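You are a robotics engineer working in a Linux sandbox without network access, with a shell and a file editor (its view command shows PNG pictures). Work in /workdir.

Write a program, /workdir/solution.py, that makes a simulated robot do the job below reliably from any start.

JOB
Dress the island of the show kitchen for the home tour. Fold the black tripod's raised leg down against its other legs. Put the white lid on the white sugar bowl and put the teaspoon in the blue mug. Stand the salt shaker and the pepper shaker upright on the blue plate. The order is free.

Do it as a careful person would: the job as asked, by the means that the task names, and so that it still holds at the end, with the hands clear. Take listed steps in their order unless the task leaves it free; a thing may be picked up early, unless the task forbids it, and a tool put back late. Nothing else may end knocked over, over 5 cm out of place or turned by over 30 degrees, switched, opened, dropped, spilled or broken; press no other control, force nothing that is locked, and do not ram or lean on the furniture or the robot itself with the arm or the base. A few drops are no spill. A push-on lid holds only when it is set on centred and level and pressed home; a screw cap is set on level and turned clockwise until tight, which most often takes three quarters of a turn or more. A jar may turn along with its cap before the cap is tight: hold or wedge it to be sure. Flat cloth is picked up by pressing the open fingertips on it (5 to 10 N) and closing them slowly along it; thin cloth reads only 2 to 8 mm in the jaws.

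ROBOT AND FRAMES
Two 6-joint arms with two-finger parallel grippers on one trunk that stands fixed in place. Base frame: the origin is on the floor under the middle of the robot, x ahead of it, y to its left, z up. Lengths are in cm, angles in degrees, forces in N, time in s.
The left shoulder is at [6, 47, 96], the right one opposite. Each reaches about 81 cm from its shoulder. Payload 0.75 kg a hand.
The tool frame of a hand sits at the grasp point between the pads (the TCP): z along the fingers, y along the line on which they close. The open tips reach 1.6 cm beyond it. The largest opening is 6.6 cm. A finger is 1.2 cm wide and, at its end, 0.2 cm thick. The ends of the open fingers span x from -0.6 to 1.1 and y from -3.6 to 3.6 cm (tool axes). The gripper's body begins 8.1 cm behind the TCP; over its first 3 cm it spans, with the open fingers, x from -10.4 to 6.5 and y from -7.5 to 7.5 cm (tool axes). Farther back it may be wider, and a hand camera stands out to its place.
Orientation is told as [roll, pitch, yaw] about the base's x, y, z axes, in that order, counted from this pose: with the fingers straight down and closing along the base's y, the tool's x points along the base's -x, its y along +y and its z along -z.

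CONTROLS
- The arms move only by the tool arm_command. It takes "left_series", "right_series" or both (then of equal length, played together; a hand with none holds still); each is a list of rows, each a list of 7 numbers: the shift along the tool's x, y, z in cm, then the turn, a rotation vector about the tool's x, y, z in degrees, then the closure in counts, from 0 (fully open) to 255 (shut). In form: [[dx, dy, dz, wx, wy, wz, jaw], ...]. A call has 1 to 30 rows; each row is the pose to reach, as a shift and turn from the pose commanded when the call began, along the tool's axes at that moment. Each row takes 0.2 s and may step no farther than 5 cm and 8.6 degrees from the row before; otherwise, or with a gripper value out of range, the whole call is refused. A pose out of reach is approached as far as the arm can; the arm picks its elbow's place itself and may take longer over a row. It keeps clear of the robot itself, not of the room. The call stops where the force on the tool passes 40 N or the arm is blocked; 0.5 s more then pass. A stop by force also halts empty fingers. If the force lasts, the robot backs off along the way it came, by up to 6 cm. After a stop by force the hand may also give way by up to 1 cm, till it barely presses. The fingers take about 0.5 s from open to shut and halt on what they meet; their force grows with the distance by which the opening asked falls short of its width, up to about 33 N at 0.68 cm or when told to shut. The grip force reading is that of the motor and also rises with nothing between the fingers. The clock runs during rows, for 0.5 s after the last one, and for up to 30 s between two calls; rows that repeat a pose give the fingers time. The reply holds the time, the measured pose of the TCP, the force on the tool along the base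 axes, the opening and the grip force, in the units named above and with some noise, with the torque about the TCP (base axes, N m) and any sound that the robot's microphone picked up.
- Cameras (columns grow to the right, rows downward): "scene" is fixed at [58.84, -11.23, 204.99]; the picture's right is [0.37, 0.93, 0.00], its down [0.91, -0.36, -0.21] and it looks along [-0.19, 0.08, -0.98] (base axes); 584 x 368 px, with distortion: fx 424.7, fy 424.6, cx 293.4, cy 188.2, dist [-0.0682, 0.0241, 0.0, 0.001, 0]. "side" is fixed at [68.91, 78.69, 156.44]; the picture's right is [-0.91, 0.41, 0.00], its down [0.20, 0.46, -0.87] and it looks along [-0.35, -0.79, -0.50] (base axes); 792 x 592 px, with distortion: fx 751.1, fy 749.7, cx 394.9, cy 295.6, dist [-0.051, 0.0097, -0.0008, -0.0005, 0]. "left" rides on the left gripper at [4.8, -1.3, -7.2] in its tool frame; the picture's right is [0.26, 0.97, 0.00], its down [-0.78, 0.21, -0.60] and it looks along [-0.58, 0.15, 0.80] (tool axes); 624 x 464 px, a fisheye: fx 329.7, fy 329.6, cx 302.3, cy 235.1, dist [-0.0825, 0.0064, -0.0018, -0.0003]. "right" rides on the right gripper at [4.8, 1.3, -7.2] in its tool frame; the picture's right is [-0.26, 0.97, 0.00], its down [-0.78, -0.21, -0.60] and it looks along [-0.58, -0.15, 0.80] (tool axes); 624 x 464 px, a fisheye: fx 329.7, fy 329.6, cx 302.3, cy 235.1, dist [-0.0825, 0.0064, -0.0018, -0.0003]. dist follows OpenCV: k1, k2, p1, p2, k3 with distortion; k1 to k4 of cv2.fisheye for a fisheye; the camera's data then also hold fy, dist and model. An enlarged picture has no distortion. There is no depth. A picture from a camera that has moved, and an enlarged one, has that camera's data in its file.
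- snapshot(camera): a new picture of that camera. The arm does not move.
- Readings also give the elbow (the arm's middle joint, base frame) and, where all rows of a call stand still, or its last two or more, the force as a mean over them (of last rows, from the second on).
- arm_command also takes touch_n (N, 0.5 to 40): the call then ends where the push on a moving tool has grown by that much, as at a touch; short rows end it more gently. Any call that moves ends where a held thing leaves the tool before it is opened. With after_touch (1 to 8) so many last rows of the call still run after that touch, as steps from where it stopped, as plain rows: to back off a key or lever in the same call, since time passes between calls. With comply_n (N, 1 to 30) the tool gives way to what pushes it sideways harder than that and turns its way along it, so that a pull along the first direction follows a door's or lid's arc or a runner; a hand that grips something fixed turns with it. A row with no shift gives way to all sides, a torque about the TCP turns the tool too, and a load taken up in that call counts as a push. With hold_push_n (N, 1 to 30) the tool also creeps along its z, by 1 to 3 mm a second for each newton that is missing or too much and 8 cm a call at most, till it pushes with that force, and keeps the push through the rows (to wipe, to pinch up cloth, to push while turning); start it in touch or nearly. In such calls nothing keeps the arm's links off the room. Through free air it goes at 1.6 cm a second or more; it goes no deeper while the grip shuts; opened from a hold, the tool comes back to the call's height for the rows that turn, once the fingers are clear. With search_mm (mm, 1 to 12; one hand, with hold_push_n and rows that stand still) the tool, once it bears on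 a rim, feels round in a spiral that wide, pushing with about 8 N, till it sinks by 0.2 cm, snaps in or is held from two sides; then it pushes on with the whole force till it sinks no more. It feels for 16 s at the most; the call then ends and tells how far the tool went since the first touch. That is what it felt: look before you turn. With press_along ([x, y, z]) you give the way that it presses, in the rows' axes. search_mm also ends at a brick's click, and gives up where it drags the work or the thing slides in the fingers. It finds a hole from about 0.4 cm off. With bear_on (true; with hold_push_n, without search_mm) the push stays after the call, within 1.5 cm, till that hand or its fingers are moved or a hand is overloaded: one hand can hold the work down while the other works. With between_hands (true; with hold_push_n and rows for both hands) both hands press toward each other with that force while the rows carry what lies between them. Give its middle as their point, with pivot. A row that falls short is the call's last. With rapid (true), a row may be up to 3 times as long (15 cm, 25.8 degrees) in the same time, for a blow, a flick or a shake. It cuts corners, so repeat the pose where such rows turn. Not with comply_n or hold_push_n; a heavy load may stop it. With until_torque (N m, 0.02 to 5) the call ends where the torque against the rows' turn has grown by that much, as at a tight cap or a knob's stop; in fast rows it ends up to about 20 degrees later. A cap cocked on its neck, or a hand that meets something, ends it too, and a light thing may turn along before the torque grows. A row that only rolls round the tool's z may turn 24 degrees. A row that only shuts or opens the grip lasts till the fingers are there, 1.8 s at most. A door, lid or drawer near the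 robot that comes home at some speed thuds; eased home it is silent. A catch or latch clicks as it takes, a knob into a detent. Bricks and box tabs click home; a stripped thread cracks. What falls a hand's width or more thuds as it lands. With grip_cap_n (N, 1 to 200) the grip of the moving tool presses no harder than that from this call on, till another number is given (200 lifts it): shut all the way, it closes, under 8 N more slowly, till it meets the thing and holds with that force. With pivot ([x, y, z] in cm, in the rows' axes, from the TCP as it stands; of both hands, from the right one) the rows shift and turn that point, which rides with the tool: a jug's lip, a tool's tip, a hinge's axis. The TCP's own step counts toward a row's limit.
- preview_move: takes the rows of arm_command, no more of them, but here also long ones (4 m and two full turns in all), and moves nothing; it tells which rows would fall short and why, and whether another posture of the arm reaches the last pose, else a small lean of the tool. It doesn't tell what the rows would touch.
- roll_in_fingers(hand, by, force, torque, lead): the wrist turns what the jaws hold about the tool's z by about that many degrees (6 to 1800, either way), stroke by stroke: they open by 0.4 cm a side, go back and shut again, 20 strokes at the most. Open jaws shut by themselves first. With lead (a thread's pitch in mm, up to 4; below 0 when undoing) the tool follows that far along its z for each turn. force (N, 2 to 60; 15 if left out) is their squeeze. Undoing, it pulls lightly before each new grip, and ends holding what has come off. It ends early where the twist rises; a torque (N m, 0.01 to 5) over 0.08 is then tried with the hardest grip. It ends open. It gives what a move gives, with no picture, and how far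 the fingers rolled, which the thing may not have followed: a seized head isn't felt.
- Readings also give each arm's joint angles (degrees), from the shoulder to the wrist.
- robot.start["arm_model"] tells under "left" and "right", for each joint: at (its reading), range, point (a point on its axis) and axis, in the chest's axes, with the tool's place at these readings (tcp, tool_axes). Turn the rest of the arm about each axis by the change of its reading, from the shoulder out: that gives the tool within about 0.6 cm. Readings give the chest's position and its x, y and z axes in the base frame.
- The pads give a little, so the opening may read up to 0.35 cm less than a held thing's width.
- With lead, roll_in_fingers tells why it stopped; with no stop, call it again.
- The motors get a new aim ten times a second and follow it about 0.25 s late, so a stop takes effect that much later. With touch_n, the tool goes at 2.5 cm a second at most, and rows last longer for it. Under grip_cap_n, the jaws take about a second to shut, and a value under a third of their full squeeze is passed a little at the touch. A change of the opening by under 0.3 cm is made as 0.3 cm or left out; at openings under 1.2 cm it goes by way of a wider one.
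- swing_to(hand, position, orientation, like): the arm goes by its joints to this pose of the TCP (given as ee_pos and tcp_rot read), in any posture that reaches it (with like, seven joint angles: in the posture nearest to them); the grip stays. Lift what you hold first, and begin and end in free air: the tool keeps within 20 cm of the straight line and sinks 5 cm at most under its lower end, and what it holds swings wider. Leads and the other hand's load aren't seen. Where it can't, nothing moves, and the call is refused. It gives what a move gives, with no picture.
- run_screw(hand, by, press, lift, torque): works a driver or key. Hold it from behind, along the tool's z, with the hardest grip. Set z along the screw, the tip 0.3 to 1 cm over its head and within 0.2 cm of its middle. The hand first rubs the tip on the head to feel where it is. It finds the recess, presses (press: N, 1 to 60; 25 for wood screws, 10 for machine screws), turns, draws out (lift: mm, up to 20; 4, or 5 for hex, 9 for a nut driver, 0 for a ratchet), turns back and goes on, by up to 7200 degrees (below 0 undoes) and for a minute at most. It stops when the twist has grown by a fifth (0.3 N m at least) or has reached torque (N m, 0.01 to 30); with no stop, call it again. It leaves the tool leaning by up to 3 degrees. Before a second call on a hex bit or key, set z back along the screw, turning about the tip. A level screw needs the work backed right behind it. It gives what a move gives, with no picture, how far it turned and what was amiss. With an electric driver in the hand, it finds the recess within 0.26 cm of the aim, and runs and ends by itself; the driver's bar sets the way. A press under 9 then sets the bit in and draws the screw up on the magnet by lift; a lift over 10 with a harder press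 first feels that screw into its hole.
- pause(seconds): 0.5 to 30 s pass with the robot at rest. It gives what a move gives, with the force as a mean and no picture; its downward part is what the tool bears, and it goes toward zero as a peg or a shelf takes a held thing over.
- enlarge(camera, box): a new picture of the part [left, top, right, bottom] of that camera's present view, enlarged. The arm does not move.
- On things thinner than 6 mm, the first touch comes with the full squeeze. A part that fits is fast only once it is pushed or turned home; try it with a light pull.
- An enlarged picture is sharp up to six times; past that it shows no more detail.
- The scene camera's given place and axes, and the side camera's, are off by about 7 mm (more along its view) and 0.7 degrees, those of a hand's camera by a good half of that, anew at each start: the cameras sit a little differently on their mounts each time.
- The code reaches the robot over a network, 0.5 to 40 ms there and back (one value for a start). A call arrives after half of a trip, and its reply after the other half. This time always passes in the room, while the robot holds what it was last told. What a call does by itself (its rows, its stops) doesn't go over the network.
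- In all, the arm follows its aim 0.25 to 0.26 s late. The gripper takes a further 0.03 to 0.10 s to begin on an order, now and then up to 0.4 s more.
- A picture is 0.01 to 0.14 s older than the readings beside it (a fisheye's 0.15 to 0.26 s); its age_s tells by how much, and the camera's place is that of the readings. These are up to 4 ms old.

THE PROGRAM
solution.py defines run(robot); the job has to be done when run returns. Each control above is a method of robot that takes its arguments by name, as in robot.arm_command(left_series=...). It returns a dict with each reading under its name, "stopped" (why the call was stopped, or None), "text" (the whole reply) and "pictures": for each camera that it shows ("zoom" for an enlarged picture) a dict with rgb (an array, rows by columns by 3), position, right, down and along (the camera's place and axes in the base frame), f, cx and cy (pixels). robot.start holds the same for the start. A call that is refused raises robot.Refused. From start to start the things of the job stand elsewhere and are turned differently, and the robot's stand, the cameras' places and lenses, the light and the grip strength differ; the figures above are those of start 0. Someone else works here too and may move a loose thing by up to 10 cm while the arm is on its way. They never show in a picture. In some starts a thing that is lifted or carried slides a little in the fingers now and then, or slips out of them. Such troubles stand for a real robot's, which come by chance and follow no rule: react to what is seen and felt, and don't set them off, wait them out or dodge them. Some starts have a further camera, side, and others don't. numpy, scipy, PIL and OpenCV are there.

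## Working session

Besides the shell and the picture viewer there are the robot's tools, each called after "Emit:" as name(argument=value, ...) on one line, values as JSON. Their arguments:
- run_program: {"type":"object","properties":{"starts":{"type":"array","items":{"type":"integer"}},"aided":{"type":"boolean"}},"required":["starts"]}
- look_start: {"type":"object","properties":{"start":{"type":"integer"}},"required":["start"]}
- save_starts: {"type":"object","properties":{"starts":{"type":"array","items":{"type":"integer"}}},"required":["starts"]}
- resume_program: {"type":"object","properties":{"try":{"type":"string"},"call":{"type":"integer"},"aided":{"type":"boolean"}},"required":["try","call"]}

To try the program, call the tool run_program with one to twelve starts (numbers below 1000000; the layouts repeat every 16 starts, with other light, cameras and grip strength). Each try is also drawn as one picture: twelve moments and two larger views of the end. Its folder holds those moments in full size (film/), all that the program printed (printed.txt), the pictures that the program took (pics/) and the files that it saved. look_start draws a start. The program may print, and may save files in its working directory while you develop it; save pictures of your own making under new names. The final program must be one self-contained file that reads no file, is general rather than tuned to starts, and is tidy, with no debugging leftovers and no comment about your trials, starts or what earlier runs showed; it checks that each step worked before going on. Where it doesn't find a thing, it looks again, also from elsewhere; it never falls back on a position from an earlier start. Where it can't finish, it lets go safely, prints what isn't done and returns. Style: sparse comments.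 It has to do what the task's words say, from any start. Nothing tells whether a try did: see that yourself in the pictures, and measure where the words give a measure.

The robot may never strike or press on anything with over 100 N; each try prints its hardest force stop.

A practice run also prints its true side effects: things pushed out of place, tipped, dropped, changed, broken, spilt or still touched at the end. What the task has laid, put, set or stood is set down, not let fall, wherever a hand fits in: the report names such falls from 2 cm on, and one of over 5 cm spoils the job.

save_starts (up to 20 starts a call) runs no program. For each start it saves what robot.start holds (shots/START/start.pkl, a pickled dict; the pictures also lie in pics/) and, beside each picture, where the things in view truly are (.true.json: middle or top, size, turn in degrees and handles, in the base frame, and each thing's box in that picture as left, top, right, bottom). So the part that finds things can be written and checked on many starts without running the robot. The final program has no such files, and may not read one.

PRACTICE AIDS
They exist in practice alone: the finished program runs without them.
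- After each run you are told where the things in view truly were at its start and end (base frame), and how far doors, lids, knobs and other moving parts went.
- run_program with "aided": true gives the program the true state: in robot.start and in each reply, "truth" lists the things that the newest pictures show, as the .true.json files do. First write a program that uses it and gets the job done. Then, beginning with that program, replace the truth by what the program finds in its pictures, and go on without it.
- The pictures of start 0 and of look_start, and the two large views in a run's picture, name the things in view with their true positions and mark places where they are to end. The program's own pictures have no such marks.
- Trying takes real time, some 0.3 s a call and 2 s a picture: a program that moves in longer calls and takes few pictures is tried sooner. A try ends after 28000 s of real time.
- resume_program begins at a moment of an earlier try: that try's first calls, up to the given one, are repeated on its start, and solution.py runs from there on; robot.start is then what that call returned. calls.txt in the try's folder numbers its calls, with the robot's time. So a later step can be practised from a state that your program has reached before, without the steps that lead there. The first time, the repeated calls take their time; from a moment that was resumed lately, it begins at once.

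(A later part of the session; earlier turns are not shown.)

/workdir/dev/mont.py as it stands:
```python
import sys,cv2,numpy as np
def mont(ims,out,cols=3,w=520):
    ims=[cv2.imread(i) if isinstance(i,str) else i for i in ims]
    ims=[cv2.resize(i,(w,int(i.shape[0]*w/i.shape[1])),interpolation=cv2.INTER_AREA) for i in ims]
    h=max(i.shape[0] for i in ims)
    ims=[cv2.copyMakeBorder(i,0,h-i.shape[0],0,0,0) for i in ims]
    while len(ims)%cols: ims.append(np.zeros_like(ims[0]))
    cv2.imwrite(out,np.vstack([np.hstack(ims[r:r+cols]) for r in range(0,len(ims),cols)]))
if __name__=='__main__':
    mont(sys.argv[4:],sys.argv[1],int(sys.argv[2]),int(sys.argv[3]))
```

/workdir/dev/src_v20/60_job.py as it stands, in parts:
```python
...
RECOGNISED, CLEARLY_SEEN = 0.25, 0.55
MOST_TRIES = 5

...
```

```bash
cd /workdir; md5sum solution.py; cmp solution.py runs/028_start113/solution.py && echo same; python - <<'E'
import glob,cv2,sys
sys.path.insert(0,'dev')
from mont import mont
ims=[]
for s in range(102,114):
    im=cv2.imread(sorted(glob.glob(f'runs/028_start{s}/film/11_*.png'))[0])
    cv2.putText(im,str(s),(8,30),0,1,(0,255,255),2); ims.append(im)
mont(ims,'dev/end028.png',3,560)
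E
head -3 runs/028_start106/calls.txt | cut -c1-200; grep -n -i "left the tool\|stop" runs/028_start106/calls.txt | cut -c1-220 | head
```

```text
a9409ae909d93a0e67b232a26122a47a  solution.py
same
1 1.7 s swing_to
2 3.3 s swing_to
3 3.3 s snapshot
```

View /workdir/dev/end028.png

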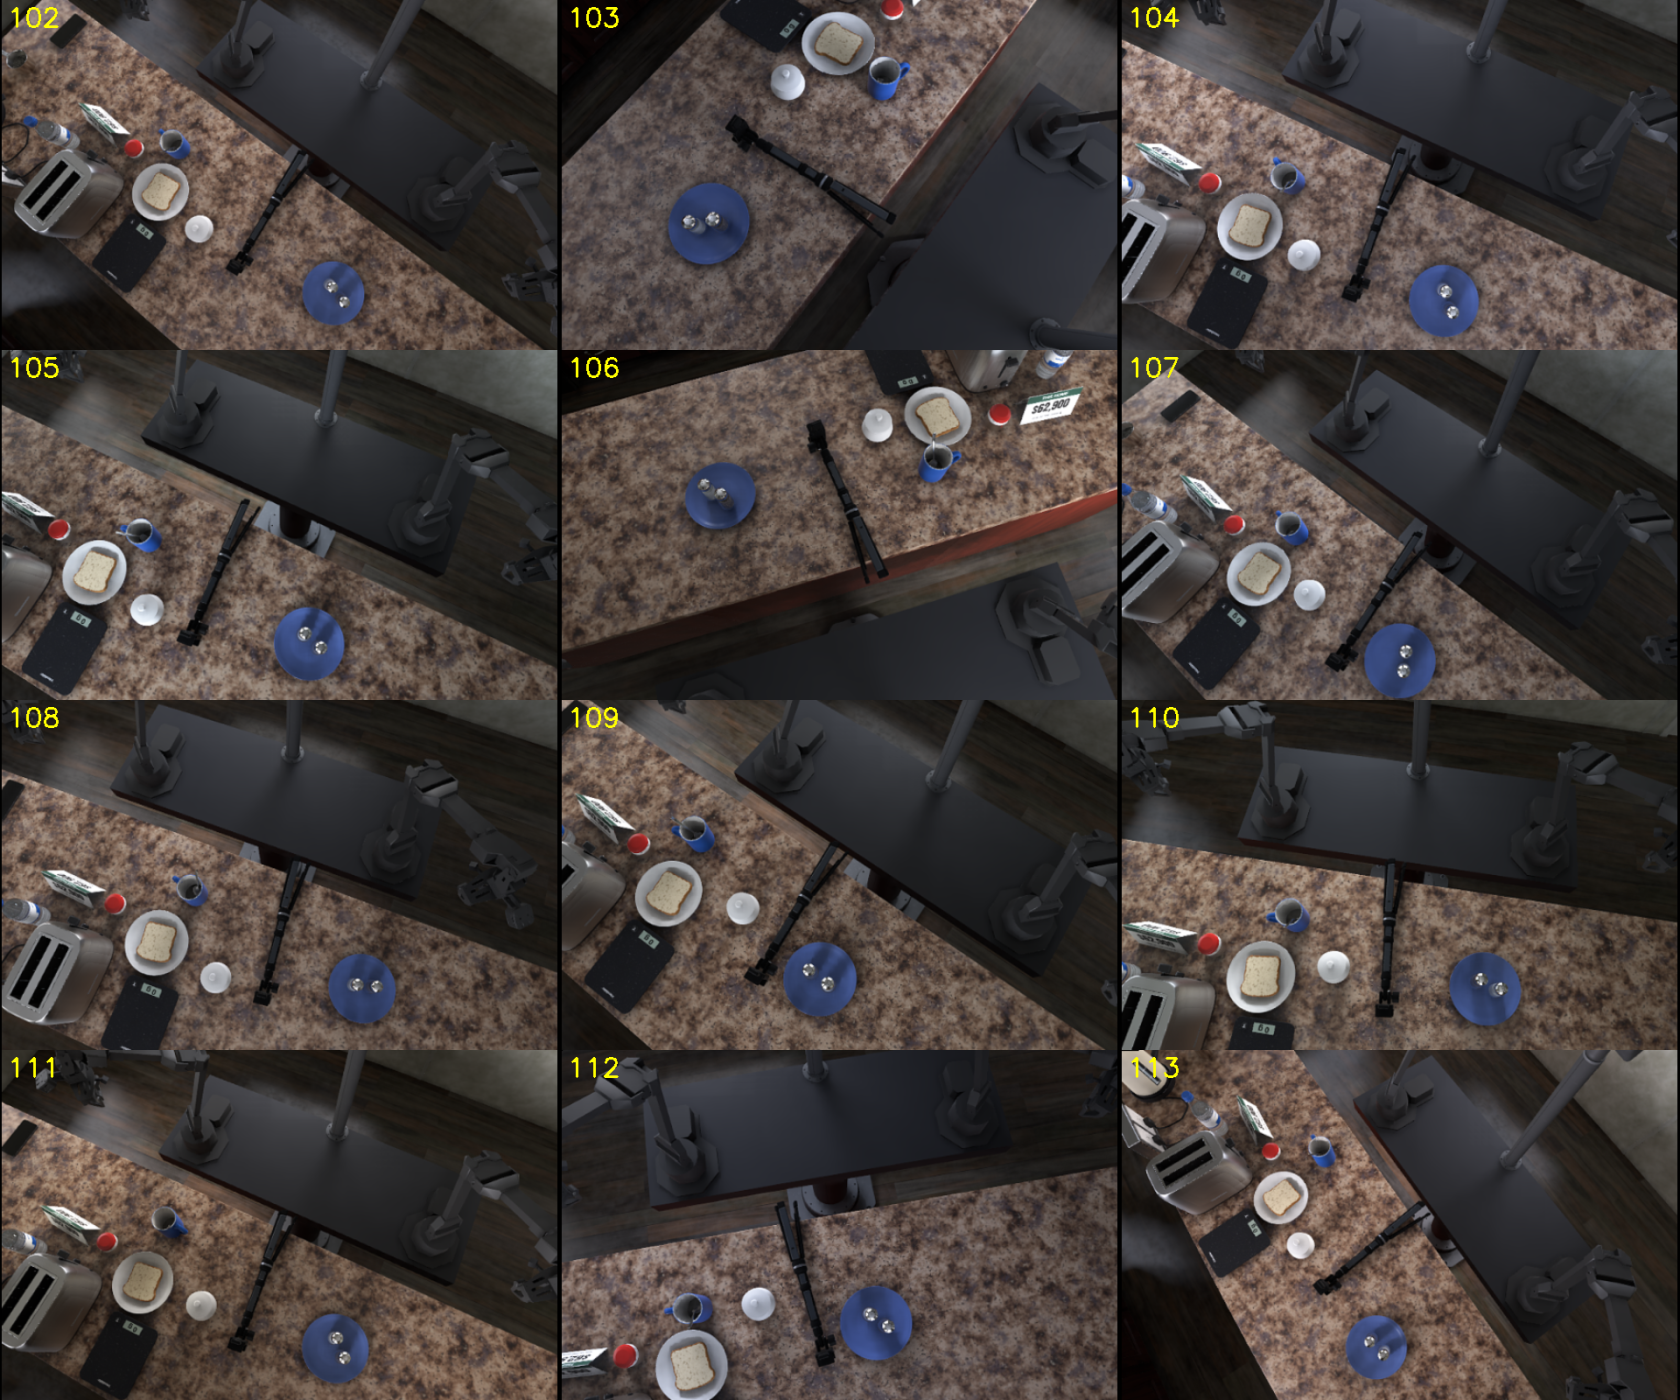

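View /workdir/runs/028_start106/film.png

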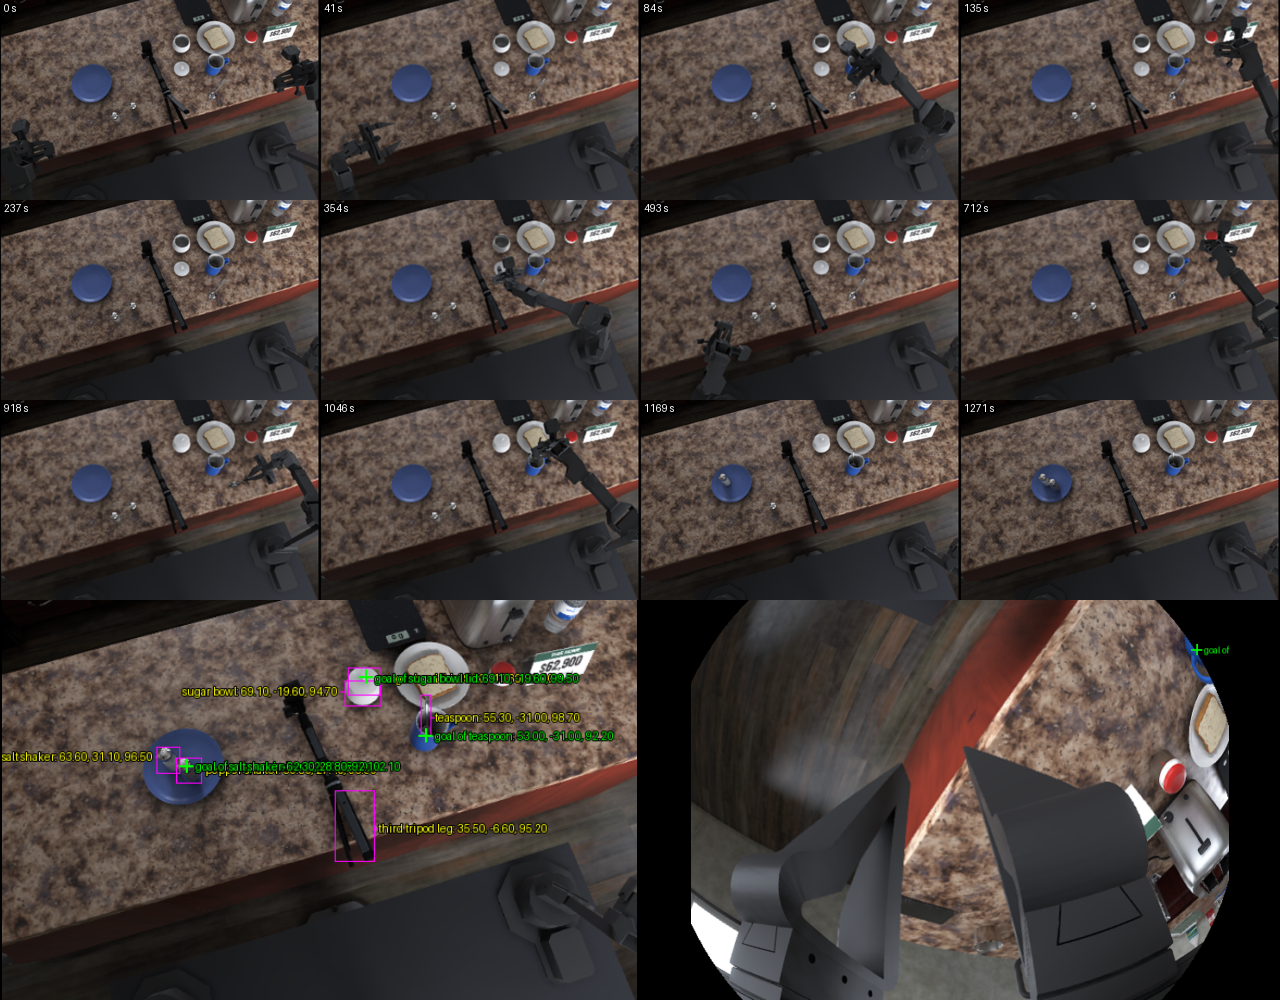

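```bash
cd /workdir; cp solution.py dev/solution_v20.py; sed -i 's/^MOST_TRIES = 5$/MOST_TRIES = 8/' dev/src/60_job.py; dev/build.sh; diff dev/solution_v20.py solution.py; md5sum solution.py
```

```text
1539c1539
< MOST_TRIES = 5
---
> MOST_TRIES = 8
64d386bca3d9d3a6f7cec188e0757b19  solution.py
```

Emit:
run_program(starts=[114,115,116,117,118,119,120,121,122,123,124,125])

```text
start 114: the program ran to its end; ended at 1606 s after 711 calls; force stops 0; side effects: none; picture: runs/029_start114/film.png
truly, at the start (base frame, cm): third tripod leg middle [43.1, -2.3, 102.1], turned to 45.0 degrees (shut 0.0, open 52.0); sugar bowl lid middle [56.6, -13.0, 93.3], turned -152.0 degrees; sugar bowl middle [71.5, -12.8, 94.7], turned -53.0 degrees; teaspoon middle [42.9, -12.2, 92.2], turned 44.0 degrees; pepper shaker middle [48.7, 17.5, 95.9], turned 35.0 degrees; side plate top [66.2, 27.5, 92.1], turned -161.0 degrees; salt shaker middle [48.2, 27.2, 95.9], turned 127.0 degrees; second tripod leg middle [40.8, -2.8, 92.8], turned to 2.2 degrees (shut 0.0, open 52.0); first tripod leg middle [40.4, 1.5, 93.0], turned to 7.7 degrees (shut 0.0, open 52.0); mug middle [49.0, -34.8, 96.2], turned 149.0 degrees; phone tripod middle [59.1, 1.0, 94.8], turned 97.0 degrees
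truly, at the end (base frame, cm): third tripod leg middle [40.5, -1.6, 95.3], turned to -0.0 degrees (shut 0.0, open 52.0); sugar bowl lid middle [71.4, -12.8, 99.1], turned -137.0 degrees; sugar bowl middle [71.5, -12.8, 94.7], turned -53.0 degrees; teaspoon middle [51.4, -37.3, 98.4], turned 122.0 degrees; mug blue top [50.5, -35.7, 92.2], turned 149.0 degrees; pepper shaker middle [67.6, 30.0, 96.5], turned 19.0 degrees; side plate top [66.2, 27.5, 92.1], turned -161.0 degrees; salt shaker middle [63.6, 26.0, 96.5], turned 97.0 degrees
truly, parts that move: third tripod leg turns from 0 (shut) to 52 (open) degrees: 45 at the start, 0 to 45 on the way, -0 at the end; second tripod leg turns from 0 (shut) to 52 (open) degrees: 2.2 at the start, 1.3 to 2.2 on the way, 1.3 at the end; first tripod leg turns from 0 (shut) to 52 (open) degrees: 7.7 at the start, 7.7 to 7.8 on the way, 7.8 at the end; tripod extension slides from 0 (shut) to 150 (open) mm: 0 at the start, 0 to 0.1 on the way, 0.1 at the end; tripod thumb screw turns from 0 (shut) to 120 (open) degrees: 0 at the start, 0 to 0 on the way, 0 at the end; phone clamp jaw slides from 0 (shut) to 28 (open) mm: -0 at the start, -0 to -0 on the way, -0 at the end; tripod head turns from 0 (shut) to 85 (open) degrees: 85 at the start, 85 to 85 on the way, 85 at the end; dial turns from 0 (shut) to 355 (open) degrees: 0 at the start, 0 to 0 on the way, 0 at the end
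Trying to put the teaspoon in the mug: the right arm stopped: stopped in row 5 (right hand): the held thing left the tool; the commanded pose is now the measured one
Trying to put the teaspoon in the mug: the mug is not to be seen
Trying to put the teaspoon in the mug: the mug is not to be seen
Trying to put the teaspoon in the mug: the teaspoon is not where it was
Trying to put the teaspoon in the mug: the teaspoon has slipped in the fingers
Going on although the teaspoon has slipped in the fingers
Going on although the teaspoon has slipped in the fingers
Trying to put the teaspoon in the mug: the teaspoon has slipped in the fingers
Going on although the teaspoon has slipped in the fingers
Going on although the teaspoon has slipped in the fingers
The island is dressed.

start 115: the program ran to its end; ended at 651 s after 315 calls; force stops 0; side effects: none; picture: runs/029_start115/film.png
truly, at the start (base frame, cm): third tripod leg middle [33.1, 7.7, 102.1], turned to 45.0 degrees (shut 0.0, open 52.0); sugar bowl lid middle [44.3, -8.6, 93.3], turned 86.0 degrees; sugar bowl middle [58.4, -4.4, 94.7], turned 122.0 degrees; teaspoon middle [31.9, -11.2, 92.2], turned -89.0 degrees; mug blue top [45.8, -27.3, 92.2], turned 145.0 degrees; pepper shaker middle [45.7, 36.5, 95.9], turned 72.0 degrees; side plate top [63.0, 28.4, 92.1], turned -89.0 degrees; salt shaker middle [44.9, 45.6, 95.9], turned 50.0 degrees; first tripod leg middle [30.4, 11.5, 93.0], turned to 7.7 degrees (shut 0.0, open 52.0); second tripod leg middle [30.8, 7.2, 92.8], turned to 2.2 degrees (shut 0.0, open 52.0); phone tripod middle [49.1, 11.0, 94.8], turned 97.0 degrees; mug middle [44.3, -26.3, 96.2], turned 145.0 degrees; dial middle [57.5, -40.0, 96.3], turned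 to 0.0 degrees (shut 0.0, open 355.0); price card middle [57.5, -56.0, 96.2], turned -93.0 degrees; tripod extension middle [54.0, 11.5, 95.1], slid to 0.0 (shut 0.0, open 15.0); kitchen timer middle [57.5, -40.0, 93.2], turned -90.0 degrees
truly, at the end (base frame, cm): third tripod leg middle [30.5, 8.2, 95.2], turned to -0.0 degrees (shut 0.0, open 52.0); sugar bowl lid middle [58.5, -4.5, 99.1], turned 86.0 degrees; sugar bowl middle [58.4, -4.4, 94.7], turned 122.0 degrees; teaspoon middle [45.1, -26.0, 98.2], turned -61.0 degrees; mug blue top [45.8, -27.3, 92.2], turned 145.0 degrees; pepper shaker middle [65.5, 29.7, 96.5], turned 42.0 degrees; side plate top [63.0, 28.4, 92.1], turned -89.0 degrees; salt shaker middle [60.5, 26.9, 96.5], turned 5.0 degrees; price card middle [57.5, -56.0, 96.2], turned -93.0 degrees
truly, parts that move: third tripod leg turns from 0 (shut) to 52 (open) degrees: 45 at the start, -0 to 45 on the way, -0 at the end; first tripod leg turns from 0 (shut) to 52 (open) degrees: 7.7 at the start, 7.7 to 8.4 on the way, 8 at the end; second tripod leg turns from 0 (shut) to 52 (open) degrees: 2.2 at the start, -0 to 2.2 on the way, 0 at the end; dial turns from 0 (shut) to 355 (open) degrees: 0 at the start, 0 to 0 on the way, 0 at the end; tripod extension slides from 0 (shut) to 150 (open) mm: 0 at the start, 0 to 0.1 on the way, 0.1 at the end; toaster browning dial turns from 0 (shut) to 250 (open) degrees: 100 at the start, 100 to 100 on the way, 100 at the end; toaster cancel button slides from 0 (shut) to 2 (open) mm: -0 at the start, -0 to -0 on the way, -0 at the end; tripod thumb screw turns from 0 (shut) to 120 (open) degrees: 0 at the start, 0 to 0 on the way, 0 at the end
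The island is dressed.

start 116: the program ran to its end; ended at 693 s after 310 calls; force stops 0; side effects: none; picture: runs/029_start116/film.png
truly, at the start (base frame, cm): third tripod leg middle [43.1, -12.3, 102.1], turned to 45.0 degrees (shut 0.0, open 52.0); sugar bowl lid middle [54.9, -22.1, 93.3], turned 86.0 degrees; sugar bowl middle [71.6, -26.6, 94.7], turned 11.0 degrees; teaspoon middle [42.6, -32.7, 92.2], turned -79.0 degrees; mug blue top [54.7, -38.7, 92.2], turned -60.0 degrees; pepper shaker middle [46.7, 6.7, 95.9], turned 39.0 degrees; side plate top [66.1, 11.4, 92.1], turned -111.0 degrees; salt shaker middle [47.8, 26.2, 95.9], turned -112.0 degrees; second tripod leg middle [40.8, -12.8, 92.8], turned to 2.2 degrees (shut 0.0, open 52.0); first tripod leg middle [40.4, -8.5, 93.0], turned to 7.7 degrees (shut 0.0, open 52.0); mug middle [55.6, -40.2, 96.2], turned -60.0 degrees; phone tripod middle [59.1, -9.0, 94.8], turned 97.0 degrees
truly, at the end (base frame, cm): third tripod leg middle [40.5, -11.6, 95.3], turned to -0.0 degrees (shut 0.0, open 52.0); sugar bowl lid middle [71.6, -26.7, 99.1], turned 101.0 degrees; sugar bowl middle [71.6, -26.6, 94.7], turned 10.0 degrees; teaspoon middle [56.5, -36.9, 98.8], turned -136.0 degrees; mug blue top [54.7, -38.7, 92.2], turned -60.0 degrees; pepper shaker middle [66.0, 8.4, 96.5], turned 24.0 degrees; side plate top [66.1, 11.4, 92.1], turned -111.0 degrees; salt shaker middle [63.5, 12.6, 96.5], turned -71.0 degrees
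truly, parts that move: third tripod leg turns from 0 (shut) to 52 (open) degrees: 45 at the start, -0 to 45 on the way, -0 at the end; second tripod leg turns from 0 (shut) to 52 (open) degrees: 2.2 at the start, 1.3 to 2.2 on the way, 1.3 at the end; first tripod leg turns from 0 (shut) to 52 (open) degrees: 7.7 at the start, 7.6 to 7.7 on the way, 7.6 at the end; tripod extension slides from 0 (shut) to 150 (open) mm: 0 at the start, 0 to 0 on the way, 0 at the end; tripod thumb screw turns from 0 (shut) to 120 (open) degrees: 0 at the start, 0 to 0 on the way, 0 at the end; phone clamp jaw slides from 0 (shut) to 28 (open) mm: -0 at the start, -0 to -0 on the way, -0 at the end; tripod head turns from 0 (shut) to 85 (open) degrees: 85 at the start, 85 to 85 on the way, 85 at the end; dial turns from 0 (shut) to 355 (open) degrees: 0 at the start, 0 to 0 on the way, 0 at the end
The island is dressed.

start 117: the program ran to its end; ended at 658 s after 317 calls; force stops 0; side effects: none; picture: runs/029_start117/film.png
truly, at the start (base frame, cm): third tripod leg middle [33.1, -12.3, 102.1], turned to 45.0 degrees (shut 0.0, open 52.0); sugar bowl lid middle [40.0, -25.0, 93.3], turned -48.0 degrees; sugar bowl middle [64.6, -24.6, 94.7], turned 42.0 degrees; teaspoon middle [33.2, -43.2, 92.2], turned -97.0 degrees; mug blue top [44.2, -45.1, 92.2], turned -109.0 degrees; pepper shaker middle [36.0, 4.7, 95.9], turned -12.0 degrees; side plate top [62.2, 18.5, 92.1], turned 176.0 degrees; salt shaker middle [42.2, 33.5, 95.9], turned -130.0 degrees; second tripod leg middle [30.8, -12.8, 92.8], turned to 2.2 degrees (shut 0.0, open 52.0); first tripod leg middle [30.4, -8.5, 93.0], turned to 7.7 degrees (shut 0.0, open 52.0); phone tripod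 middle [49.1, -9.0, 94.8], turned 97.0 degrees; tripod extension middle [54.0, -8.5, 95.1], slid to 0.0 (shut 0.0, open 15.0); mug middle [43.6, -46.8, 96.2], turned -109.0 degrees
truly, at the end (base frame, cm): third tripod leg middle [30.5, -11.5, 95.2], turned to -0.0 degrees (shut 0.0, open 52.0); sugar bowl lid middle [64.5, -24.7, 99.1], turned -33.0 degrees; sugar bowl middle [64.6, -24.6, 94.7], turned 42.0 degrees; teaspoon middle [46.6, -45.2, 98.7], turned 173.0 degrees; mug blue top [44.2, -45.1, 92.2], turned -109.0 degrees; pepper shaker middle [65.0, 19.7, 96.5], turned 57.0 degrees; side plate top [62.2, 18.5, 92.1], turned 176.0 degrees; salt shaker middle [59.3, 18.5, 96.5], turned -160.0 degrees; mug middle [43.6, -46.8, 96.2], turned -109.0 degrees; dial middle [57.5, -60.0, 96.3], turned to 0.0 degrees (shut 0.0, open 355.0); kitchen timer middle [57.5, -60.0, 93.2], turned -90.0 degrees; price card middle [57.5, -76.0, 96.2], turned -93.0 degrees
truly, parts that move: third tripod leg turns from 0 (shut) to 52 (open) degrees: 45 at the start, -0 to 45 on the way, -0 at the end; second tripod leg turns from 0 (shut) to 52 (open) degrees: 2.2 at the start, 1.1 to 2.2 on the way, 1.1 at the end; first tripod leg turns from 0 (shut) to 52 (open) degrees: 7.7 at the start, 7.4 to 7.7 on the way, 7.4 at the end; tripod extension slides from 0 (shut) to 150 (open) mm: 0 at the start, 0 to 0 on the way, 0 at the end; dial turns from 0 (shut) to 355 (open) degrees: 0 at the start, 0 to 0 on the way, 0 at the end; tripod thumb screw turns from 0 (shut) to 120 (open) degrees: 0 at the start, 0 to 0 on the way, 0 at the end; phone clamp jaw slides from 0 (shut) to 28 (open) mm: -0 at the start, -0 to -0 on the way, -0 at the end; tripod head turns from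 0 (shut) to 85 (open) degrees: 85 at the start, 85 to 85 on the way, 85 at the end
The island is dressed.

start 118: the program ran to its end; ended at 672 s after 324 calls; force stops 0; side effects: none; picture: runs/029_start118/film.png
truly, at the start (base frame, cm): third tripod leg middle [33.1, -2.3, 102.1], turned to 45.0 degrees (shut 0.0, open 52.0); sugar bowl lid middle [35.1, -11.0, 93.3], turned -137.0 degrees; sugar bowl middle [64.6, -14.1, 94.7], turned -94.0 degrees; teaspoon middle [36.7, -26.8, 92.2], turned -58.0 degrees; mug blue top [47.7, -38.8, 92.2], turned -95.0 degrees; pepper shaker middle [32.4, 17.9, 95.9], turned -85.0 degrees; side plate top [54.3, 33.0, 92.1], turned -8.0 degrees; salt shaker middle [31.7, 26.2, 95.9], turned -53.0 degrees; mug middle [47.5, -40.6, 96.2], turned -95.0 degrees; first tripod leg middle [30.4, 1.5, 93.0], turned to 7.7 degrees (shut 0.0, open 52.0); second tripod leg middle [30.8, -2.8, 92.8], turned to 2.2 degrees (shut 0.0, open 52.0); dial middle [57.5, -50.0, 96.3], turned to 0.0 degrees (shut 0.0, open 355.0); kitchen timer middle [57.5, -50.0, 93.2], turned -90.0 degrees; phone tripod middle [49.1, 1.0, 94.8], turned 97.0 degrees; price card middle [57.5, -66.0, 96.2], turned -93.0 degrees; tripod extension middle [54.0, 1.5, 95.1], slid to 0.0 (shut 0.0, open 15.0)
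truly, at the end (base frame, cm): third tripod leg middle [30.5, -1.6, 95.3], turned to -0.0 degrees (shut 0.0, open 52.0); sugar bowl lid middle [64.6, -14.1, 99.1], turned 178.0 degrees; sugar bowl middle [64.6, -14.1, 94.7], turned -94.0 degrees; teaspoon middle [47.7, -41.4, 98.8], turned 91.0 degrees; mug blue top [47.7, -38.8, 92.2], turned -95.0 degrees; pepper shaker middle [54.5, 36.0, 96.5], turned -70.0 degrees; side plate top [54.3, 33.0, 92.1], turned -9.0 degrees; salt shaker middle [51.9, 31.6, 96.5], turned -38.0 degrees; price card middle [57.5, -66.0, 96.2], turned -93.0 degrees; mug middle [47.5, -40.6, 96.2], turned -95.0 degrees; dial middle [57.5, -50.0, 96.3], turned to 0.0 degrees (shut 0.0, open 355.0); kitchen timer middle [57.5, -50.0, 93.2], turned -90.0 degrees
truly, parts that move: third tripod leg turns from 0 (shut) to 52 (open) degrees: 45 at the start, -0 to 45 on the way, -0 at the end; first tripod leg turns from 0 (shut) to 52 (open) degrees: 7.7 at the start, 7.6 to 7.7 on the way, 7.7 at the end; second tripod leg turns from 0 (shut) to 52 (open) degrees: 2.2 at the start, 1.1 to 2.2 on the way, 1.1 at the end; dial turns from 0 (shut) to 355 (open) degrees: 0 at the start, 0 to 0 on the way, 0 at the end; tripod extension slides from 0 (shut) to 150 (open) mm: 0 at the start, 0 to 0.1 on the way, 0.1 at the end; toaster cancel button slides from 0 (shut) to 2 (open) mm: -0 at the start, -0 to -0 on the way, -0 at the end; toaster browning dial turns from 0 (shut) to 250 (open) degrees: 100 at the start, 100 to 100 on the way, 100 at the end; tripod thumb screw turns from 0 (shut) to 120 (open) degrees: 0 at the start, 0 to 0 on the way, 0 at the end
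The island is dressed.

start 119: the program ran to its end; ended at 1224 s after 328 calls; force stops 0; side effects: pepper shaker on the floor; pepper shaker was dropped, not set down; picture: runs/029_start119/film.png
truly, at the start (base frame, cm): third tripod leg middle [38.1, 2.7, 102.1], turned to 45.0 degrees (shut 0.0, open 52.0); sugar bowl lid middle [55.7, -9.6, 93.3], turned -1.0 degrees; sugar bowl middle [70.5, -9.9, 94.7], turned 163.0 degrees; teaspoon middle [37.9, -6.1, 92.2], turned -117.0 degrees; mug blue top [51.3, -25.6, 92.2], turned -116.0 degrees; pepper shaker middle [43.9, 23.8, 95.9], turned 72.0 degrees; side plate top [62.4, 30.2, 92.1], turned 8.0 degrees; salt shaker middle [36.2, 24.9, 95.9], turned -59.0 degrees; first tripod leg middle [35.4, 6.5, 93.0], turned to 7.7 degrees (shut 0.0, open 52.0); second tripod leg middle [35.8, 2.2, 92.8], turned to 2.2 degrees (shut 0.0, open 52.0); mug middle [50.5, -27.2, 96.2], turned -116.0 degrees; dial middle [62.5, -45.0, 96.3], turned to 0.0 degrees (shut 0.0, open 355.0); phone tripod middle [54.1, 6.0, 94.8], turned 97.0 degrees; kitchen timer middle [62.5, -45.0, 93.2], turned -90.0 degrees; price card middle [62.5, -61.0, 96.2], turned -93.0 degrees; tripod extension middle [59.0, 6.5, 95.1], slid to 0.0 (shut 0.0, open 15.0)
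truly, at the end (base frame, cm): third tripod leg middle [35.5, 3.5, 95.2], turned to -0.0 degrees (shut 0.0, open 52.0); sugar bowl lid middle [70.4, -9.9, 99.1], turned 61.0 degrees; sugar bowl middle [70.5, -9.9, 94.7], turned 163.0 degrees; teaspoon middle [50.9, -23.8, 98.4], turned -72.0 degrees; mug blue top [51.3, -25.6, 92.2], turned -116.0 degrees; pepper shaker middle [31.9, 45.2, 4.4], turned 150.0 degrees; side plate top [62.4, 30.2, 92.1], turned 7.0 degrees; salt shaker middle [36.2, 24.9, 95.9], turned -59.0 degrees; price card middle [62.5, -61.0, 96.2], turned -93.0 degrees
truly, parts that move: third tripod leg turns from 0 (shut) to 52 (open) degrees: 45 at the start, -0 to 45 on the way, -0 at the end; first tripod leg turns from 0 (shut) to 52 (open) degrees: 7.7 at the start, 7.3 to 7.7 on the way, 7.3 at the end; second tripod leg turns from 0 (shut) to 52 (open) degrees: 2.2 at the start, 1.1 to 2.2 on the way, 1.1 at the end; dial turns from 0 (shut) to 355 (open) degrees: 0 at the start, 0 to 0 on the way, 0 at the end; tripod extension slides from 0 (shut) to 150 (open) mm: 0 at the start, 0 to 0.1 on the way, 0 at the end; tripod thumb screw turns from 0 (shut) to 120 (open) degrees: 0 at the start, 0 to 0 on the way, 0 at the end; phone clamp jaw slides from 0 (shut) to 28 (open) mm: -0 at the start, -0 to -0 on the way, -0 at the end; tripod head turns from 0 (shut) to 85 (open) degrees: 85 at the start, 85 to 85 on the way, 85 at the end
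Trying to put the lid on the bowl: the lid is not where it was
Trying to stand the first shaker on the plate: the left arm stopped: stopped in row 5 (left hand): the held thing left the tool; the commanded pose is now the measured one
Not done: stand the first shaker on the plate; stand the second shaker on the plate

start 120: the program ran to its end; ended at 743 s after 354 calls; force stops 0; side effects: none; picture: runs/029_start120/film.png
truly, at the start (base frame, cm): third tripod leg middle [38.1, -7.3, 102.1], turned to 45.0 degrees (shut 0.0, open 52.0); sugar bowl lid middle [44.0, -18.0, 93.3], turned -90.0 degrees; sugar bowl middle [68.4, -19.2, 94.7], turned 34.0 degrees; teaspoon middle [38.4, -36.0, 92.2], turned -112.0 degrees; mug blue top [51.0, -33.8, 92.2], turned -121.0 degrees; pepper shaker middle [44.4, 13.5, 95.9], turned -33.0 degrees; side plate top [62.5, 22.4, 92.1], turned -60.0 degrees; salt shaker middle [42.3, 33.7, 95.9], turned 169.0 degrees; second tripod leg middle [35.8, -7.8, 92.8], turned to 2.2 degrees (shut 0.0, open 52.0); first tripod leg middle [35.4, -3.5, 93.0], turned to 7.7 degrees (shut 0.0, open 52.0); phone tripod middle [54.1, -4.0, 94.8], turned 97.0 degrees; mug middle [50.1, -35.3, 96.2], turned -121.0 degrees; tripod extension middle [59.0, -3.5, 95.1], slid to 0.0 (shut 0.0, open 15.0)
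truly, at the end (base frame, cm): third tripod leg middle [35.5, -6.5, 95.3], turned to -0.0 degrees (shut 0.0, open 52.0); sugar bowl lid middle [68.4, -19.2, 99.1], turned -90.0 degrees; sugar bowl middle [68.4, -19.2, 94.7], turned 34.0 degrees; teaspoon middle [53.0, -32.6, 98.7], turned -146.0 degrees; mug blue top [51.0, -33.8, 92.2], turned -121.0 degrees; pepper shaker middle [64.0, 24.6, 96.5], turned -49.0 degrees; side plate top [62.5, 22.4, 92.1], turned -60.0 degrees; salt shaker middle [60.0, 21.1, 96.5], turned 139.0 degrees
truly, parts that move: third tripod leg turns from 0 (shut) to 52 (open) degrees: 45 at the start, -0 to 45 on the way, -0 at the end; second tripod leg turns from 0 (shut) to 52 (open) degrees: 2.2 at the start, 1.3 to 2.2 on the way, 1.3 at the end; first tripod leg turns from 0 (shut) to 52 (open) degrees: 7.7 at the start, 7.4 to 7.7 on the way, 7.4 at the end; tripod extension slides from 0 (shut) to 150 (open) mm: 0 at the start, 0 to 0.1 on the way, 0 at the end; tripod thumb screw turns from 0 (shut) to 120 (open) degrees: 0 at the start, 0 to 0 on the way, 0 at the end; phone clamp jaw slides from 0 (shut) to 28 (open) mm: -0 at the start, -0 to -0 on the way, -0 at the end; tripod head turns from 0 (shut) to 85 (open) degrees: 85 at the start, 85 to 85 on the way, 85 at the end; dial turns from 0 (shut) to 355 (open) degrees: 0 at the start, 0 to 0 on the way, 0 at the end
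The island is dressed.

start 121: the program ran to its end; ended at 711 s after 332 calls; force stops 0; side effects: none; picture: runs/029_start121/film.png
truly, at the start (base frame, cm): third tripod leg middle [38.1, -7.3, 102.1], turned to 45.0 degrees (shut 0.0, open 52.0); sugar bowl lid middle [44.8, -15.6, 93.3], turned -124.0 degrees; sugar bowl middle [70.4, -16.9, 94.7], turned -168.0 degrees; teaspoon middle [38.1, -33.6, 92.2], turned 30.0 degrees; pepper shaker middle [40.7, 18.6, 95.9], turned -20.0 degrees; side plate top [57.8, 28.4, 92.1], turned 103.0 degrees; salt shaker middle [41.7, 32.0, 95.9], turned -134.0 degrees; mug middle [52.5, -31.1, 96.2], turned -81.0 degrees; dial middle [62.5, -55.0, 96.3], turned to 0.0 degrees (shut 0.0, open 355.0); kitchen timer middle [62.5, -55.0, 93.2], turned -90.0 degrees; side plate middle [57.8, 28.4, 92.5], turned 103.0 degrees; price card middle [62.5, -71.0, 96.2], turned -93.0 degrees
truly, at the end (base frame, cm): third tripod leg middle [35.5, -6.5, 95.3], turned to -0.0 degrees (shut 0.0, open 52.0); sugar bowl lid middle [70.4, -16.8, 99.1], turned -124.0 degrees; sugar bowl middle [70.4, -16.9, 94.7], turned -168.0 degrees; teaspoon middle [50.3, -27.5, 98.8], turned -47.0 degrees; mug blue top [52.2, -29.3, 92.2], turned -81.0 degrees; pepper shaker middle [57.8, 31.3, 96.5], turned -5.0 degrees; side plate top [57.8, 28.4, 92.1], turned 103.0 degrees; salt shaker middle [56.5, 25.9, 96.5], turned -104.0 degrees
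truly, parts that move: third tripod leg turns from 0 (shut) to 52 (open) degrees: 45 at the start, -0 to 45 on the way, -0 at the end; dial turns from 0 (shut) to 355 (open) degrees: 0 at the start, 0 to 0 on the way, 0 at the end; first tripod leg turns from 0 (shut) to 52 (open) degrees: 7.7 at the start, 7.3 to 7.7 on the way, 7.3 at the end; tripod extension slides from 0 (shut) to 150 (open) mm: 0 at the start, 0 to 0.1 on the way, 0 at the end; tripod thumb screw turns from 0 (shut) to 120 (open) degrees: 0 at the start, 0 to 0 on the way, 0 at the end; second tripod leg turns from 0 (shut) to 52 (open) degrees: 2.2 at the start, 1.4 to 2.2 on the way, 1.4 at the end; phone clamp jaw slides from 0 (shut) to 28 (open) mm: -0 at the start, -0 to -0 on the way, -0 at the end; tripod head turns from 0 (shut) to 85 (open) degrees: 85 at the start, 85 to 85 on the way, 85 at the end
Trying to put the teaspoon in the mug: the teaspoon is not where it was
The island is dressed.

start 122: the program ran to its end; ended at 763 s after 381 calls; force stops 0; side effects: none; picture: runs/029_start122/film.png
truly, at the start (base frame, cm): third tripod leg middle [38.1, -7.3, 102.1], turned to 45.0 degrees (shut 0.0, open 52.0); sugar bowl lid middle [57.1, -16.1, 93.3], turned 14.0 degrees; sugar bowl middle [69.0, -19.6, 94.7], turned 167.0 degrees; teaspoon middle [41.9, -29.9, 92.2], turned 125.0 degrees; mug blue top [53.0, -31.0, 92.2], turned -90.0 degrees; pepper shaker middle [43.6, 12.1, 95.9], turned -8.0 degrees; side plate top [62.3, 28.8, 92.1], turned 162.0 degrees; salt shaker middle [41.6, 21.2, 95.9], turned 165.0 degrees; mug middle [53.0, -32.8, 96.2], turned -90.0 degrees; dial middle [62.5, -55.0, 96.3], turned to 0.0 degrees (shut 0.0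, open 355.0); kitchen timer middle [62.5, -55.0, 93.2], turned -90.0 degrees; side plate middle [62.3, 28.8, 92.5], turned 162.0 degrees; price card middle [62.5, -71.0, 96.2], turned -93.0 degrees
truly, at the end (base frame, cm): third tripod leg middle [35.5, -6.5, 95.3], turned to -0.0 degrees (shut 0.0, open 52.0); sugar bowl lid middle [69.1, -19.6, 99.1], turned 29.0 degrees; sugar bowl middle [69.0, -19.6, 94.7], turned 167.0 degrees; teaspoon middle [55.3, -30.4, 98.7], turned -166.0 degrees; mug blue top [53.0, -31.0, 92.2], turned -90.0 degrees; pepper shaker middle [59.8, 27.4, 96.5], turned 7.0 degrees; side plate top [62.3, 28.8, 92.1], turned 161.0 degrees; salt shaker middle [63.6, 31.2, 96.5], turned -150.0 degrees
truly, parts that move: third tripod leg turns from 0 (shut) to 52 (open) degrees: 45 at the start, -0 to 45 on the way, -0 at the end; dial turns from 0 (shut) to 355 (open) degrees: 0 at the start, 0 to 0 on the way, 0 at the end; first tripod leg turns from 0 (shut) to 52 (open) degrees: 7.7 at the start, 7.5 to 7.7 on the way, 7.5 at the end; tripod extension slides from 0 (shut) to 150 (open) mm: 0 at the start, 0 to 0.1 on the way, 0 at the end; tripod thumb screw turns from 0 (shut) to 120 (open) degrees: 0 at the start, 0 to 0 on the way, 0 at the end; second tripod leg turns from 0 (shut) to 52 (open) degrees: 2.2 at the start, 1.2 to 2.2 on the way, 1.2 at the end; phone clamp jaw slides from 0 (shut) to 28 (open) mm: -0 at the start, -0 to -0 on the way, -0 at the end; tripod head turns from 0 (shut) to 85 (open) degrees: 85 at the start, 85 to 85 on the way, 85 at the end
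The island is dressed.

start 123: the program ran to its end; ended at 683 s after 329 calls; force stops 0; side effects: none; picture: runs/029_start123/film.png
truly, at the start (base frame, cm): third tripod leg middle [38.1, 2.7, 102.1], turned to 45.0 degrees (shut 0.0, open 52.0); sugar bowl lid middle [37.3, -7.4, 93.3], turned 18.0 degrees; sugar bowl middle [63.1, -11.1, 94.7], turned -91.0 degrees; teaspoon middle [44.1, -15.4, 92.2], turned -2.0 degrees; mug blue top [51.7, -29.0, 92.2], turned -97.0 degrees; pepper shaker middle [40.5, 28.1, 95.9], turned 58.0 degrees; side plate top [60.4, 20.9, 92.1], turned 178.0 degrees; salt shaker middle [40.4, 36.7, 95.9], turned -152.0 degrees; first tripod leg middle [35.4, 6.5, 93.0], turned to 7.7 degrees (shut 0.0, open 52.0); second tripod leg middle [35.8, 2.2, 92.8], turned to 2.2 degrees (shut 0.0, open 52.0); mug middle [51.5, -30.8, 96.2], turned -97.0 degrees; phone tripod middle [54.1, 6.0, 94.8], turned 97.0 degrees; dial middle [62.5, -45.0, 96.3], turned to 0.0 degrees (shut 0.0, open 355.0); kitchen timer middle [62.5, -45.0, 93.2], turned -90.0 degrees; price card middle [62.5, -61.0, 96.2], turned -93.0 degrees; tripod extension middle [59.0, 6.5, 95.1], slid to 0.0 (shut 0.0, open 15.0)
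truly, at the end (base frame, cm): third tripod leg middle [35.5, 3.4, 95.2], turned to -0.0 degrees (shut 0.0, open 52.0); sugar bowl lid middle [63.2, -11.0, 99.1], turned 18.0 degrees; sugar bowl middle [63.1, -11.1, 94.7], turned -91.0 degrees; teaspoon middle [53.3, -27.3, 98.7], turned -132.0 degrees; mug blue top [51.7, -29.0, 92.2], turned -97.0 degrees; pepper shaker middle [57.9, 19.4, 96.5], turned 28.0 degrees; side plate top [60.4, 20.9, 92.1], turned 178.0 degrees; salt shaker middle [61.8, 23.4, 96.5], turned -137.0 degrees
truly, parts that move: third tripod leg turns from 0 (shut) to 52 (open) degrees: 45 at the start, -0 to 45 on the way, -0 at the end; first tripod leg turns from 0 (shut) to 52 (open) degrees: 7.7 at the start, 7.3 to 7.7 on the way, 7.3 at the end; second tripod leg turns from 0 (shut) to 52 (open) degrees: 2.2 at the start, 0.6 to 2.2 on the way, 0.6 at the end; dial turns from 0 (shut) to 355 (open) degrees: 0 at the start, 0 to 0 on the way, 0 at the end; tripod extension slides from 0 (shut) to 150 (open) mm: 0 at the start, 0 to 0.1 on the way, 0 at the end; tripod thumb screw turns from 0 (shut) to 120 (open) degrees: 0 at the start, 0 to 0 on the way, 0 at the end; phone clamp jaw slides from 0 (shut) to 28 (open) mm: -0 at the start, -0 to -0 on the way, -0 at the end; tripod head turns from 0 (shut) to 85 (open) degrees: 85 at the start, 85 to 85 on the way, 85 at the end
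The island is dressed.

start 124: the program ran to its end; ended at 673 s after 311 calls; force stops 0; side effects: none; picture: runs/029_start124/film.png
truly, at the start (base frame, cm): third tripod leg middle [33.1, 17.7, 102.1], turned to 45.0 degrees (shut 0.0, open 52.0); sugar bowl lid middle [36.4, 8.8, 93.3], turned -47.0 degrees; sugar bowl middle [66.3, 8.1, 94.7], turned -58.0 degrees; teaspoon middle [32.8, -12.3, 92.2], turned 69.0 degrees; mug blue top [45.0, -8.7, 92.2], turned -102.0 degrees; pepper shaker middle [31.1, 35.1, 95.9], turned 104.0 degrees; side plate top [53.6, 49.5, 92.1], turned -48.0 degrees; salt shaker middle [34.3, 46.4, 95.9], turned -102.0 degrees; first tripod leg middle [30.4, 21.5, 93.0], turned to 7.7 degrees (shut 0.0, open 52.0); second tripod leg middle [30.8, 17.2, 92.8], turned to 2.2 degrees (shut 0.0, open 52.0); price card middle [57.5, -46.0, 96.2], turned -93.0 degrees; phone tripod middle [49.1, 21.0, 94.8], turned 97.0 degrees; tripod extension middle [54.0, 21.5, 95.1], slid to 0.0 (shut 0.0, open 15.0); dial middle [57.5, -30.0, 96.3], turned to 0.0 degrees (shut 0.0, open 355.0); kitchen timer middle [57.5, -30.0, 93.2], turned -90.0 degrees; lid middle [70.0, -53.0, 112.5], turned -90.0 degrees
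truly, at the end (base frame, cm): third tripod leg middle [30.5, 18.4, 95.2], turned to -0.0 degrees (shut 0.0, open 52.0); sugar bowl lid middle [66.3, 8.1, 99.1], turned -92.0 degrees; sugar bowl middle [66.3, 8.1, 94.7], turned -58.0 degrees; teaspoon middle [42.5, -8.2, 98.8], turned -13.0 degrees; mug blue top [45.0, -8.7, 92.2], turned -102.0 degrees; pepper shaker middle [52.3, 51.9, 96.5], turned 134.0 degrees; side plate top [53.6, 49.5, 92.1], turned -48.0 degrees; salt shaker middle [53.6, 46.7, 96.5], turned -96.0 degrees; mobile phone middle [38.0, -88.0, 91.9], turned -90.0 degrees; side plate middle [53.6, 49.5, 92.5], turned -48.0 degrees; price card middle [57.5, -46.0, 96.2], turned -93.0 degrees
truly, parts that move: third tripod leg turns from 0 (shut) to 52 (open) degrees: 45 at the start, -0 to 45 on the way, -0 at the end; first tripod leg turns from 0 (shut) to 52 (open) degrees: 7.7 at the start, 7.6 to 7.7 on the way, 7.6 at the end; second tripod leg turns from 0 (shut) to 52 (open) degrees: 2.2 at the start, 1.1 to 2.2 on the way, 1.1 at the end; tripod extension slides from 0 (shut) to 150 (open) mm: 0 at the start, 0 to 0.1 on the way, 0 at the end; dial turns from 0 (shut) to 355 (open) degrees: 0 at the start, 0 to 0 on the way, 0 at the end; toaster browning dial turns from 0 (shut) to 250 (open) degrees: 100 at the start, 100 to 100 on the way, 100 at the end; tripod thumb screw turns from 0 (shut) to 120 (open) degrees: 0 at the start, 0 to 0 on the way, 0 at the end; phone clamp jaw slides from 0 (shut) to 28 (open) mm: -0 at the start, -0 to -0 on the way, -0 at the end
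The island is dressed.

start 125: the program ran to its end; ended at 707 s after 314 calls; force stops 0; side effects: none; picture: runs/029_start125/film.png
truly, at the start (base frame, cm): third tripod leg middle [33.1, -12.3, 102.1], turned to 45.0 degrees (shut 0.0, open 52.0); sugar bowl lid middle [41.5, -20.6, 93.3], turned -116.0 degrees; sugar bowl middle [54.2, -22.0, 94.7], turned -162.0 degrees; teaspoon middle [34.2, -33.1, 92.2], turned 27.0 degrees; mug blue top [44.9, -47.1, 92.2], turned -62.0 degrees; pepper shaker middle [34.8, 4.8, 95.9], turned 39.0 degrees; side plate top [57.0, 6.9, 92.1], turned -11.0 degrees; salt shaker middle [51.3, 24.4, 95.9], turned 122.0 degrees; second tripod leg middle [30.8, -12.8, 92.8], turned to 2.2 degrees (shut 0.0, open 52.0); first tripod leg middle [30.4, -8.5, 93.0], turned to 7.7 degrees (shut 0.0, open 52.0); phone tripod middle [49.1, -9.0, 94.8], turned 97.0 degrees; tripod extension middle [54.0, -8.5, 95.1], slid to 0.0 (shut 0.0, open 15.0); mug middle [45.7, -48.7, 96.2], turned -62.0 degrees
truly, at the end (base frame, cm): third tripod leg middle [30.5, -11.5, 95.3], turned to -0.0 degrees (shut 0.0, open 52.0); sugar bowl lid middle [54.3, -22.1, 99.1], turned -133.0 degrees; sugar bowl middle [54.2, -22.0, 94.7], turned -162.0 degrees; teaspoon middle [44.4, -49.7, 98.9], turned 86.0 degrees; mug blue top [44.9, -47.1, 92.2], turned -62.0 degrees; pepper shaker middle [57.2, 4.0, 96.5], turned 39.0 degrees; side plate top [57.0, 6.9, 92.1], turned -11.0 degrees; salt shaker middle [57.1, 9.6, 96.5], turned 152.0 degrees; mug middle [45.7, -48.7, 96.2], turned -62.0 degrees; dial middle [57.5, -60.0, 96.3], turned to 0.0 degrees (shut 0.0, open 355.0); price card middle [57.5, -76.0, 96.2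], turned -93.0 degrees; kitchen timer middle [57.5, -60.0, 93.2], turned -90.0 degrees
truly, parts that move: third tripod leg turns from 0 (shut) to 52 (open) degrees: 45 at the start, -0 to 45 on the way, -0 at the end; second tripod leg turns from 0 (shut) to 52 (open) degrees: 2.2 at the start, 1.3 to 2.2 on the way, 1.3 at the end; first tripod leg turns from 0 (shut) to 52 (open) degrees: 7.7 at the start, 7.1 to 7.7 on the way, 7.1 at the end; tripod extension slides from 0 (shut) to 150 (open) mm: 0 at the start, 0 to 0 on the way, 0 at the end; dial turns from 0 (shut) to 355 (open) degrees: 0 at the start, 0 to 0 on the way, 0 at the end; tripod thumb screw turns from 0 (shut) to 120 (open) degrees: 0 at the start, 0 to 0 on the way, 0 at the end; phone clamp jaw slides from 0 (shut) to 28 (open) mm: -0 at the start, -0 to -0 on the way, -0 at the end; tripod head turns from 0 (shut) to 85 (open) degrees: 85 at the start, 85 to 85 on the way, 85 at the end
Trying to put the teaspoon in the mug: the teaspoon is not where it was
The island is dressed.
```

```bash
cd /workdir; md5sum solution.py; cmp solution.py runs/029_start119/solution.py && echo same; cd runs/029_start119; awk '{k=$4; if(k!=p){if(p!="")printf "%s-%s %s(%s) | ",a,l,p,t; a=$1}; p=k; l=$1; t=$2} END{print a"-"l,p}' calls.txt | tr '|' '\n' | tail -42 | tr '\n' '|'; echo; ls pics | grep png | grep -v zoom | tail -32 | tr '\n' ' '
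```

```text
64d386bca3d9d3a6f7cec188e0757b19  solution.py
same
 254-255 arm_command(662.4) | 256-256 snapshot(662.4) | 257-257 arm_command(665.0) | 258-258 snapshot(665.0) | 259-261 arm_command(670.0) | 262-262 snapshot(670.0) | 263-263 enlarge(670.6) | 264-269 arm_command(688.0) | 270-270 swing_to(688.8) | 271-271 snapshot(688.8) | 272-282 enlarge(695.1) | 283-283 snapshot(725.1) | 284-294 enlarge(731.0) | 295-296 arm_command(768.3) | 297-297 snapshot(768.3) | 298-298 arm_command(799.9) | 299-299 snapshot(799.9) | 300-300 arm_command(828.9) | 301-301 snapshot(828.9) | 302-302 arm_command(859.9) | 303-303 snapshot(859.9) | 304-304 arm_command(889.6) | 305-305 snapshot(889.6) | 306-306 arm_command(921.5) | 307-307 snapshot(921.5) | 308-308 arm_command(955.8) | 309-309 snapshot(955.8) | 310-313 arm_command(1001.7) | 314-314 snapshot(1001.7) | 315-315 arm_command(1035.4) | 316-316 snapshot(1035.4) | 317-317 arm_command(1067.6) | 318-318 snapshot(1067.6) | 319-319 arm_command(1099.7) | 320-320 snapshot(1099.7) | 321-321 arm_command(1130.1) | 322-322 snapshot(1130.1) | 323-323 arm_command(1157.2) | 324-324 snapshot(1157.2) | 325-325 arm_command(1188.1) | 326-326 snapshot(1188.1) | 327-328 arm_command|
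182_right.png 188_right.png 196_right.png 206_scene.png 227_right.png 231_right.png 236_right.png 241_right.png 256_right.png 259_right.png 263_right.png 272_scene.png 288_left.png 292_left.png 294_left.png 298_left.png 308_scene.png 320_scene.png 335_left.png 337_left.png 340_left.png 342_left.png 345_left.png 347_left.png 350_left.png 355_right.png 358_right.png 360_right.png 363_right.png 365_right.png 367_right.png 370_right.png 
```

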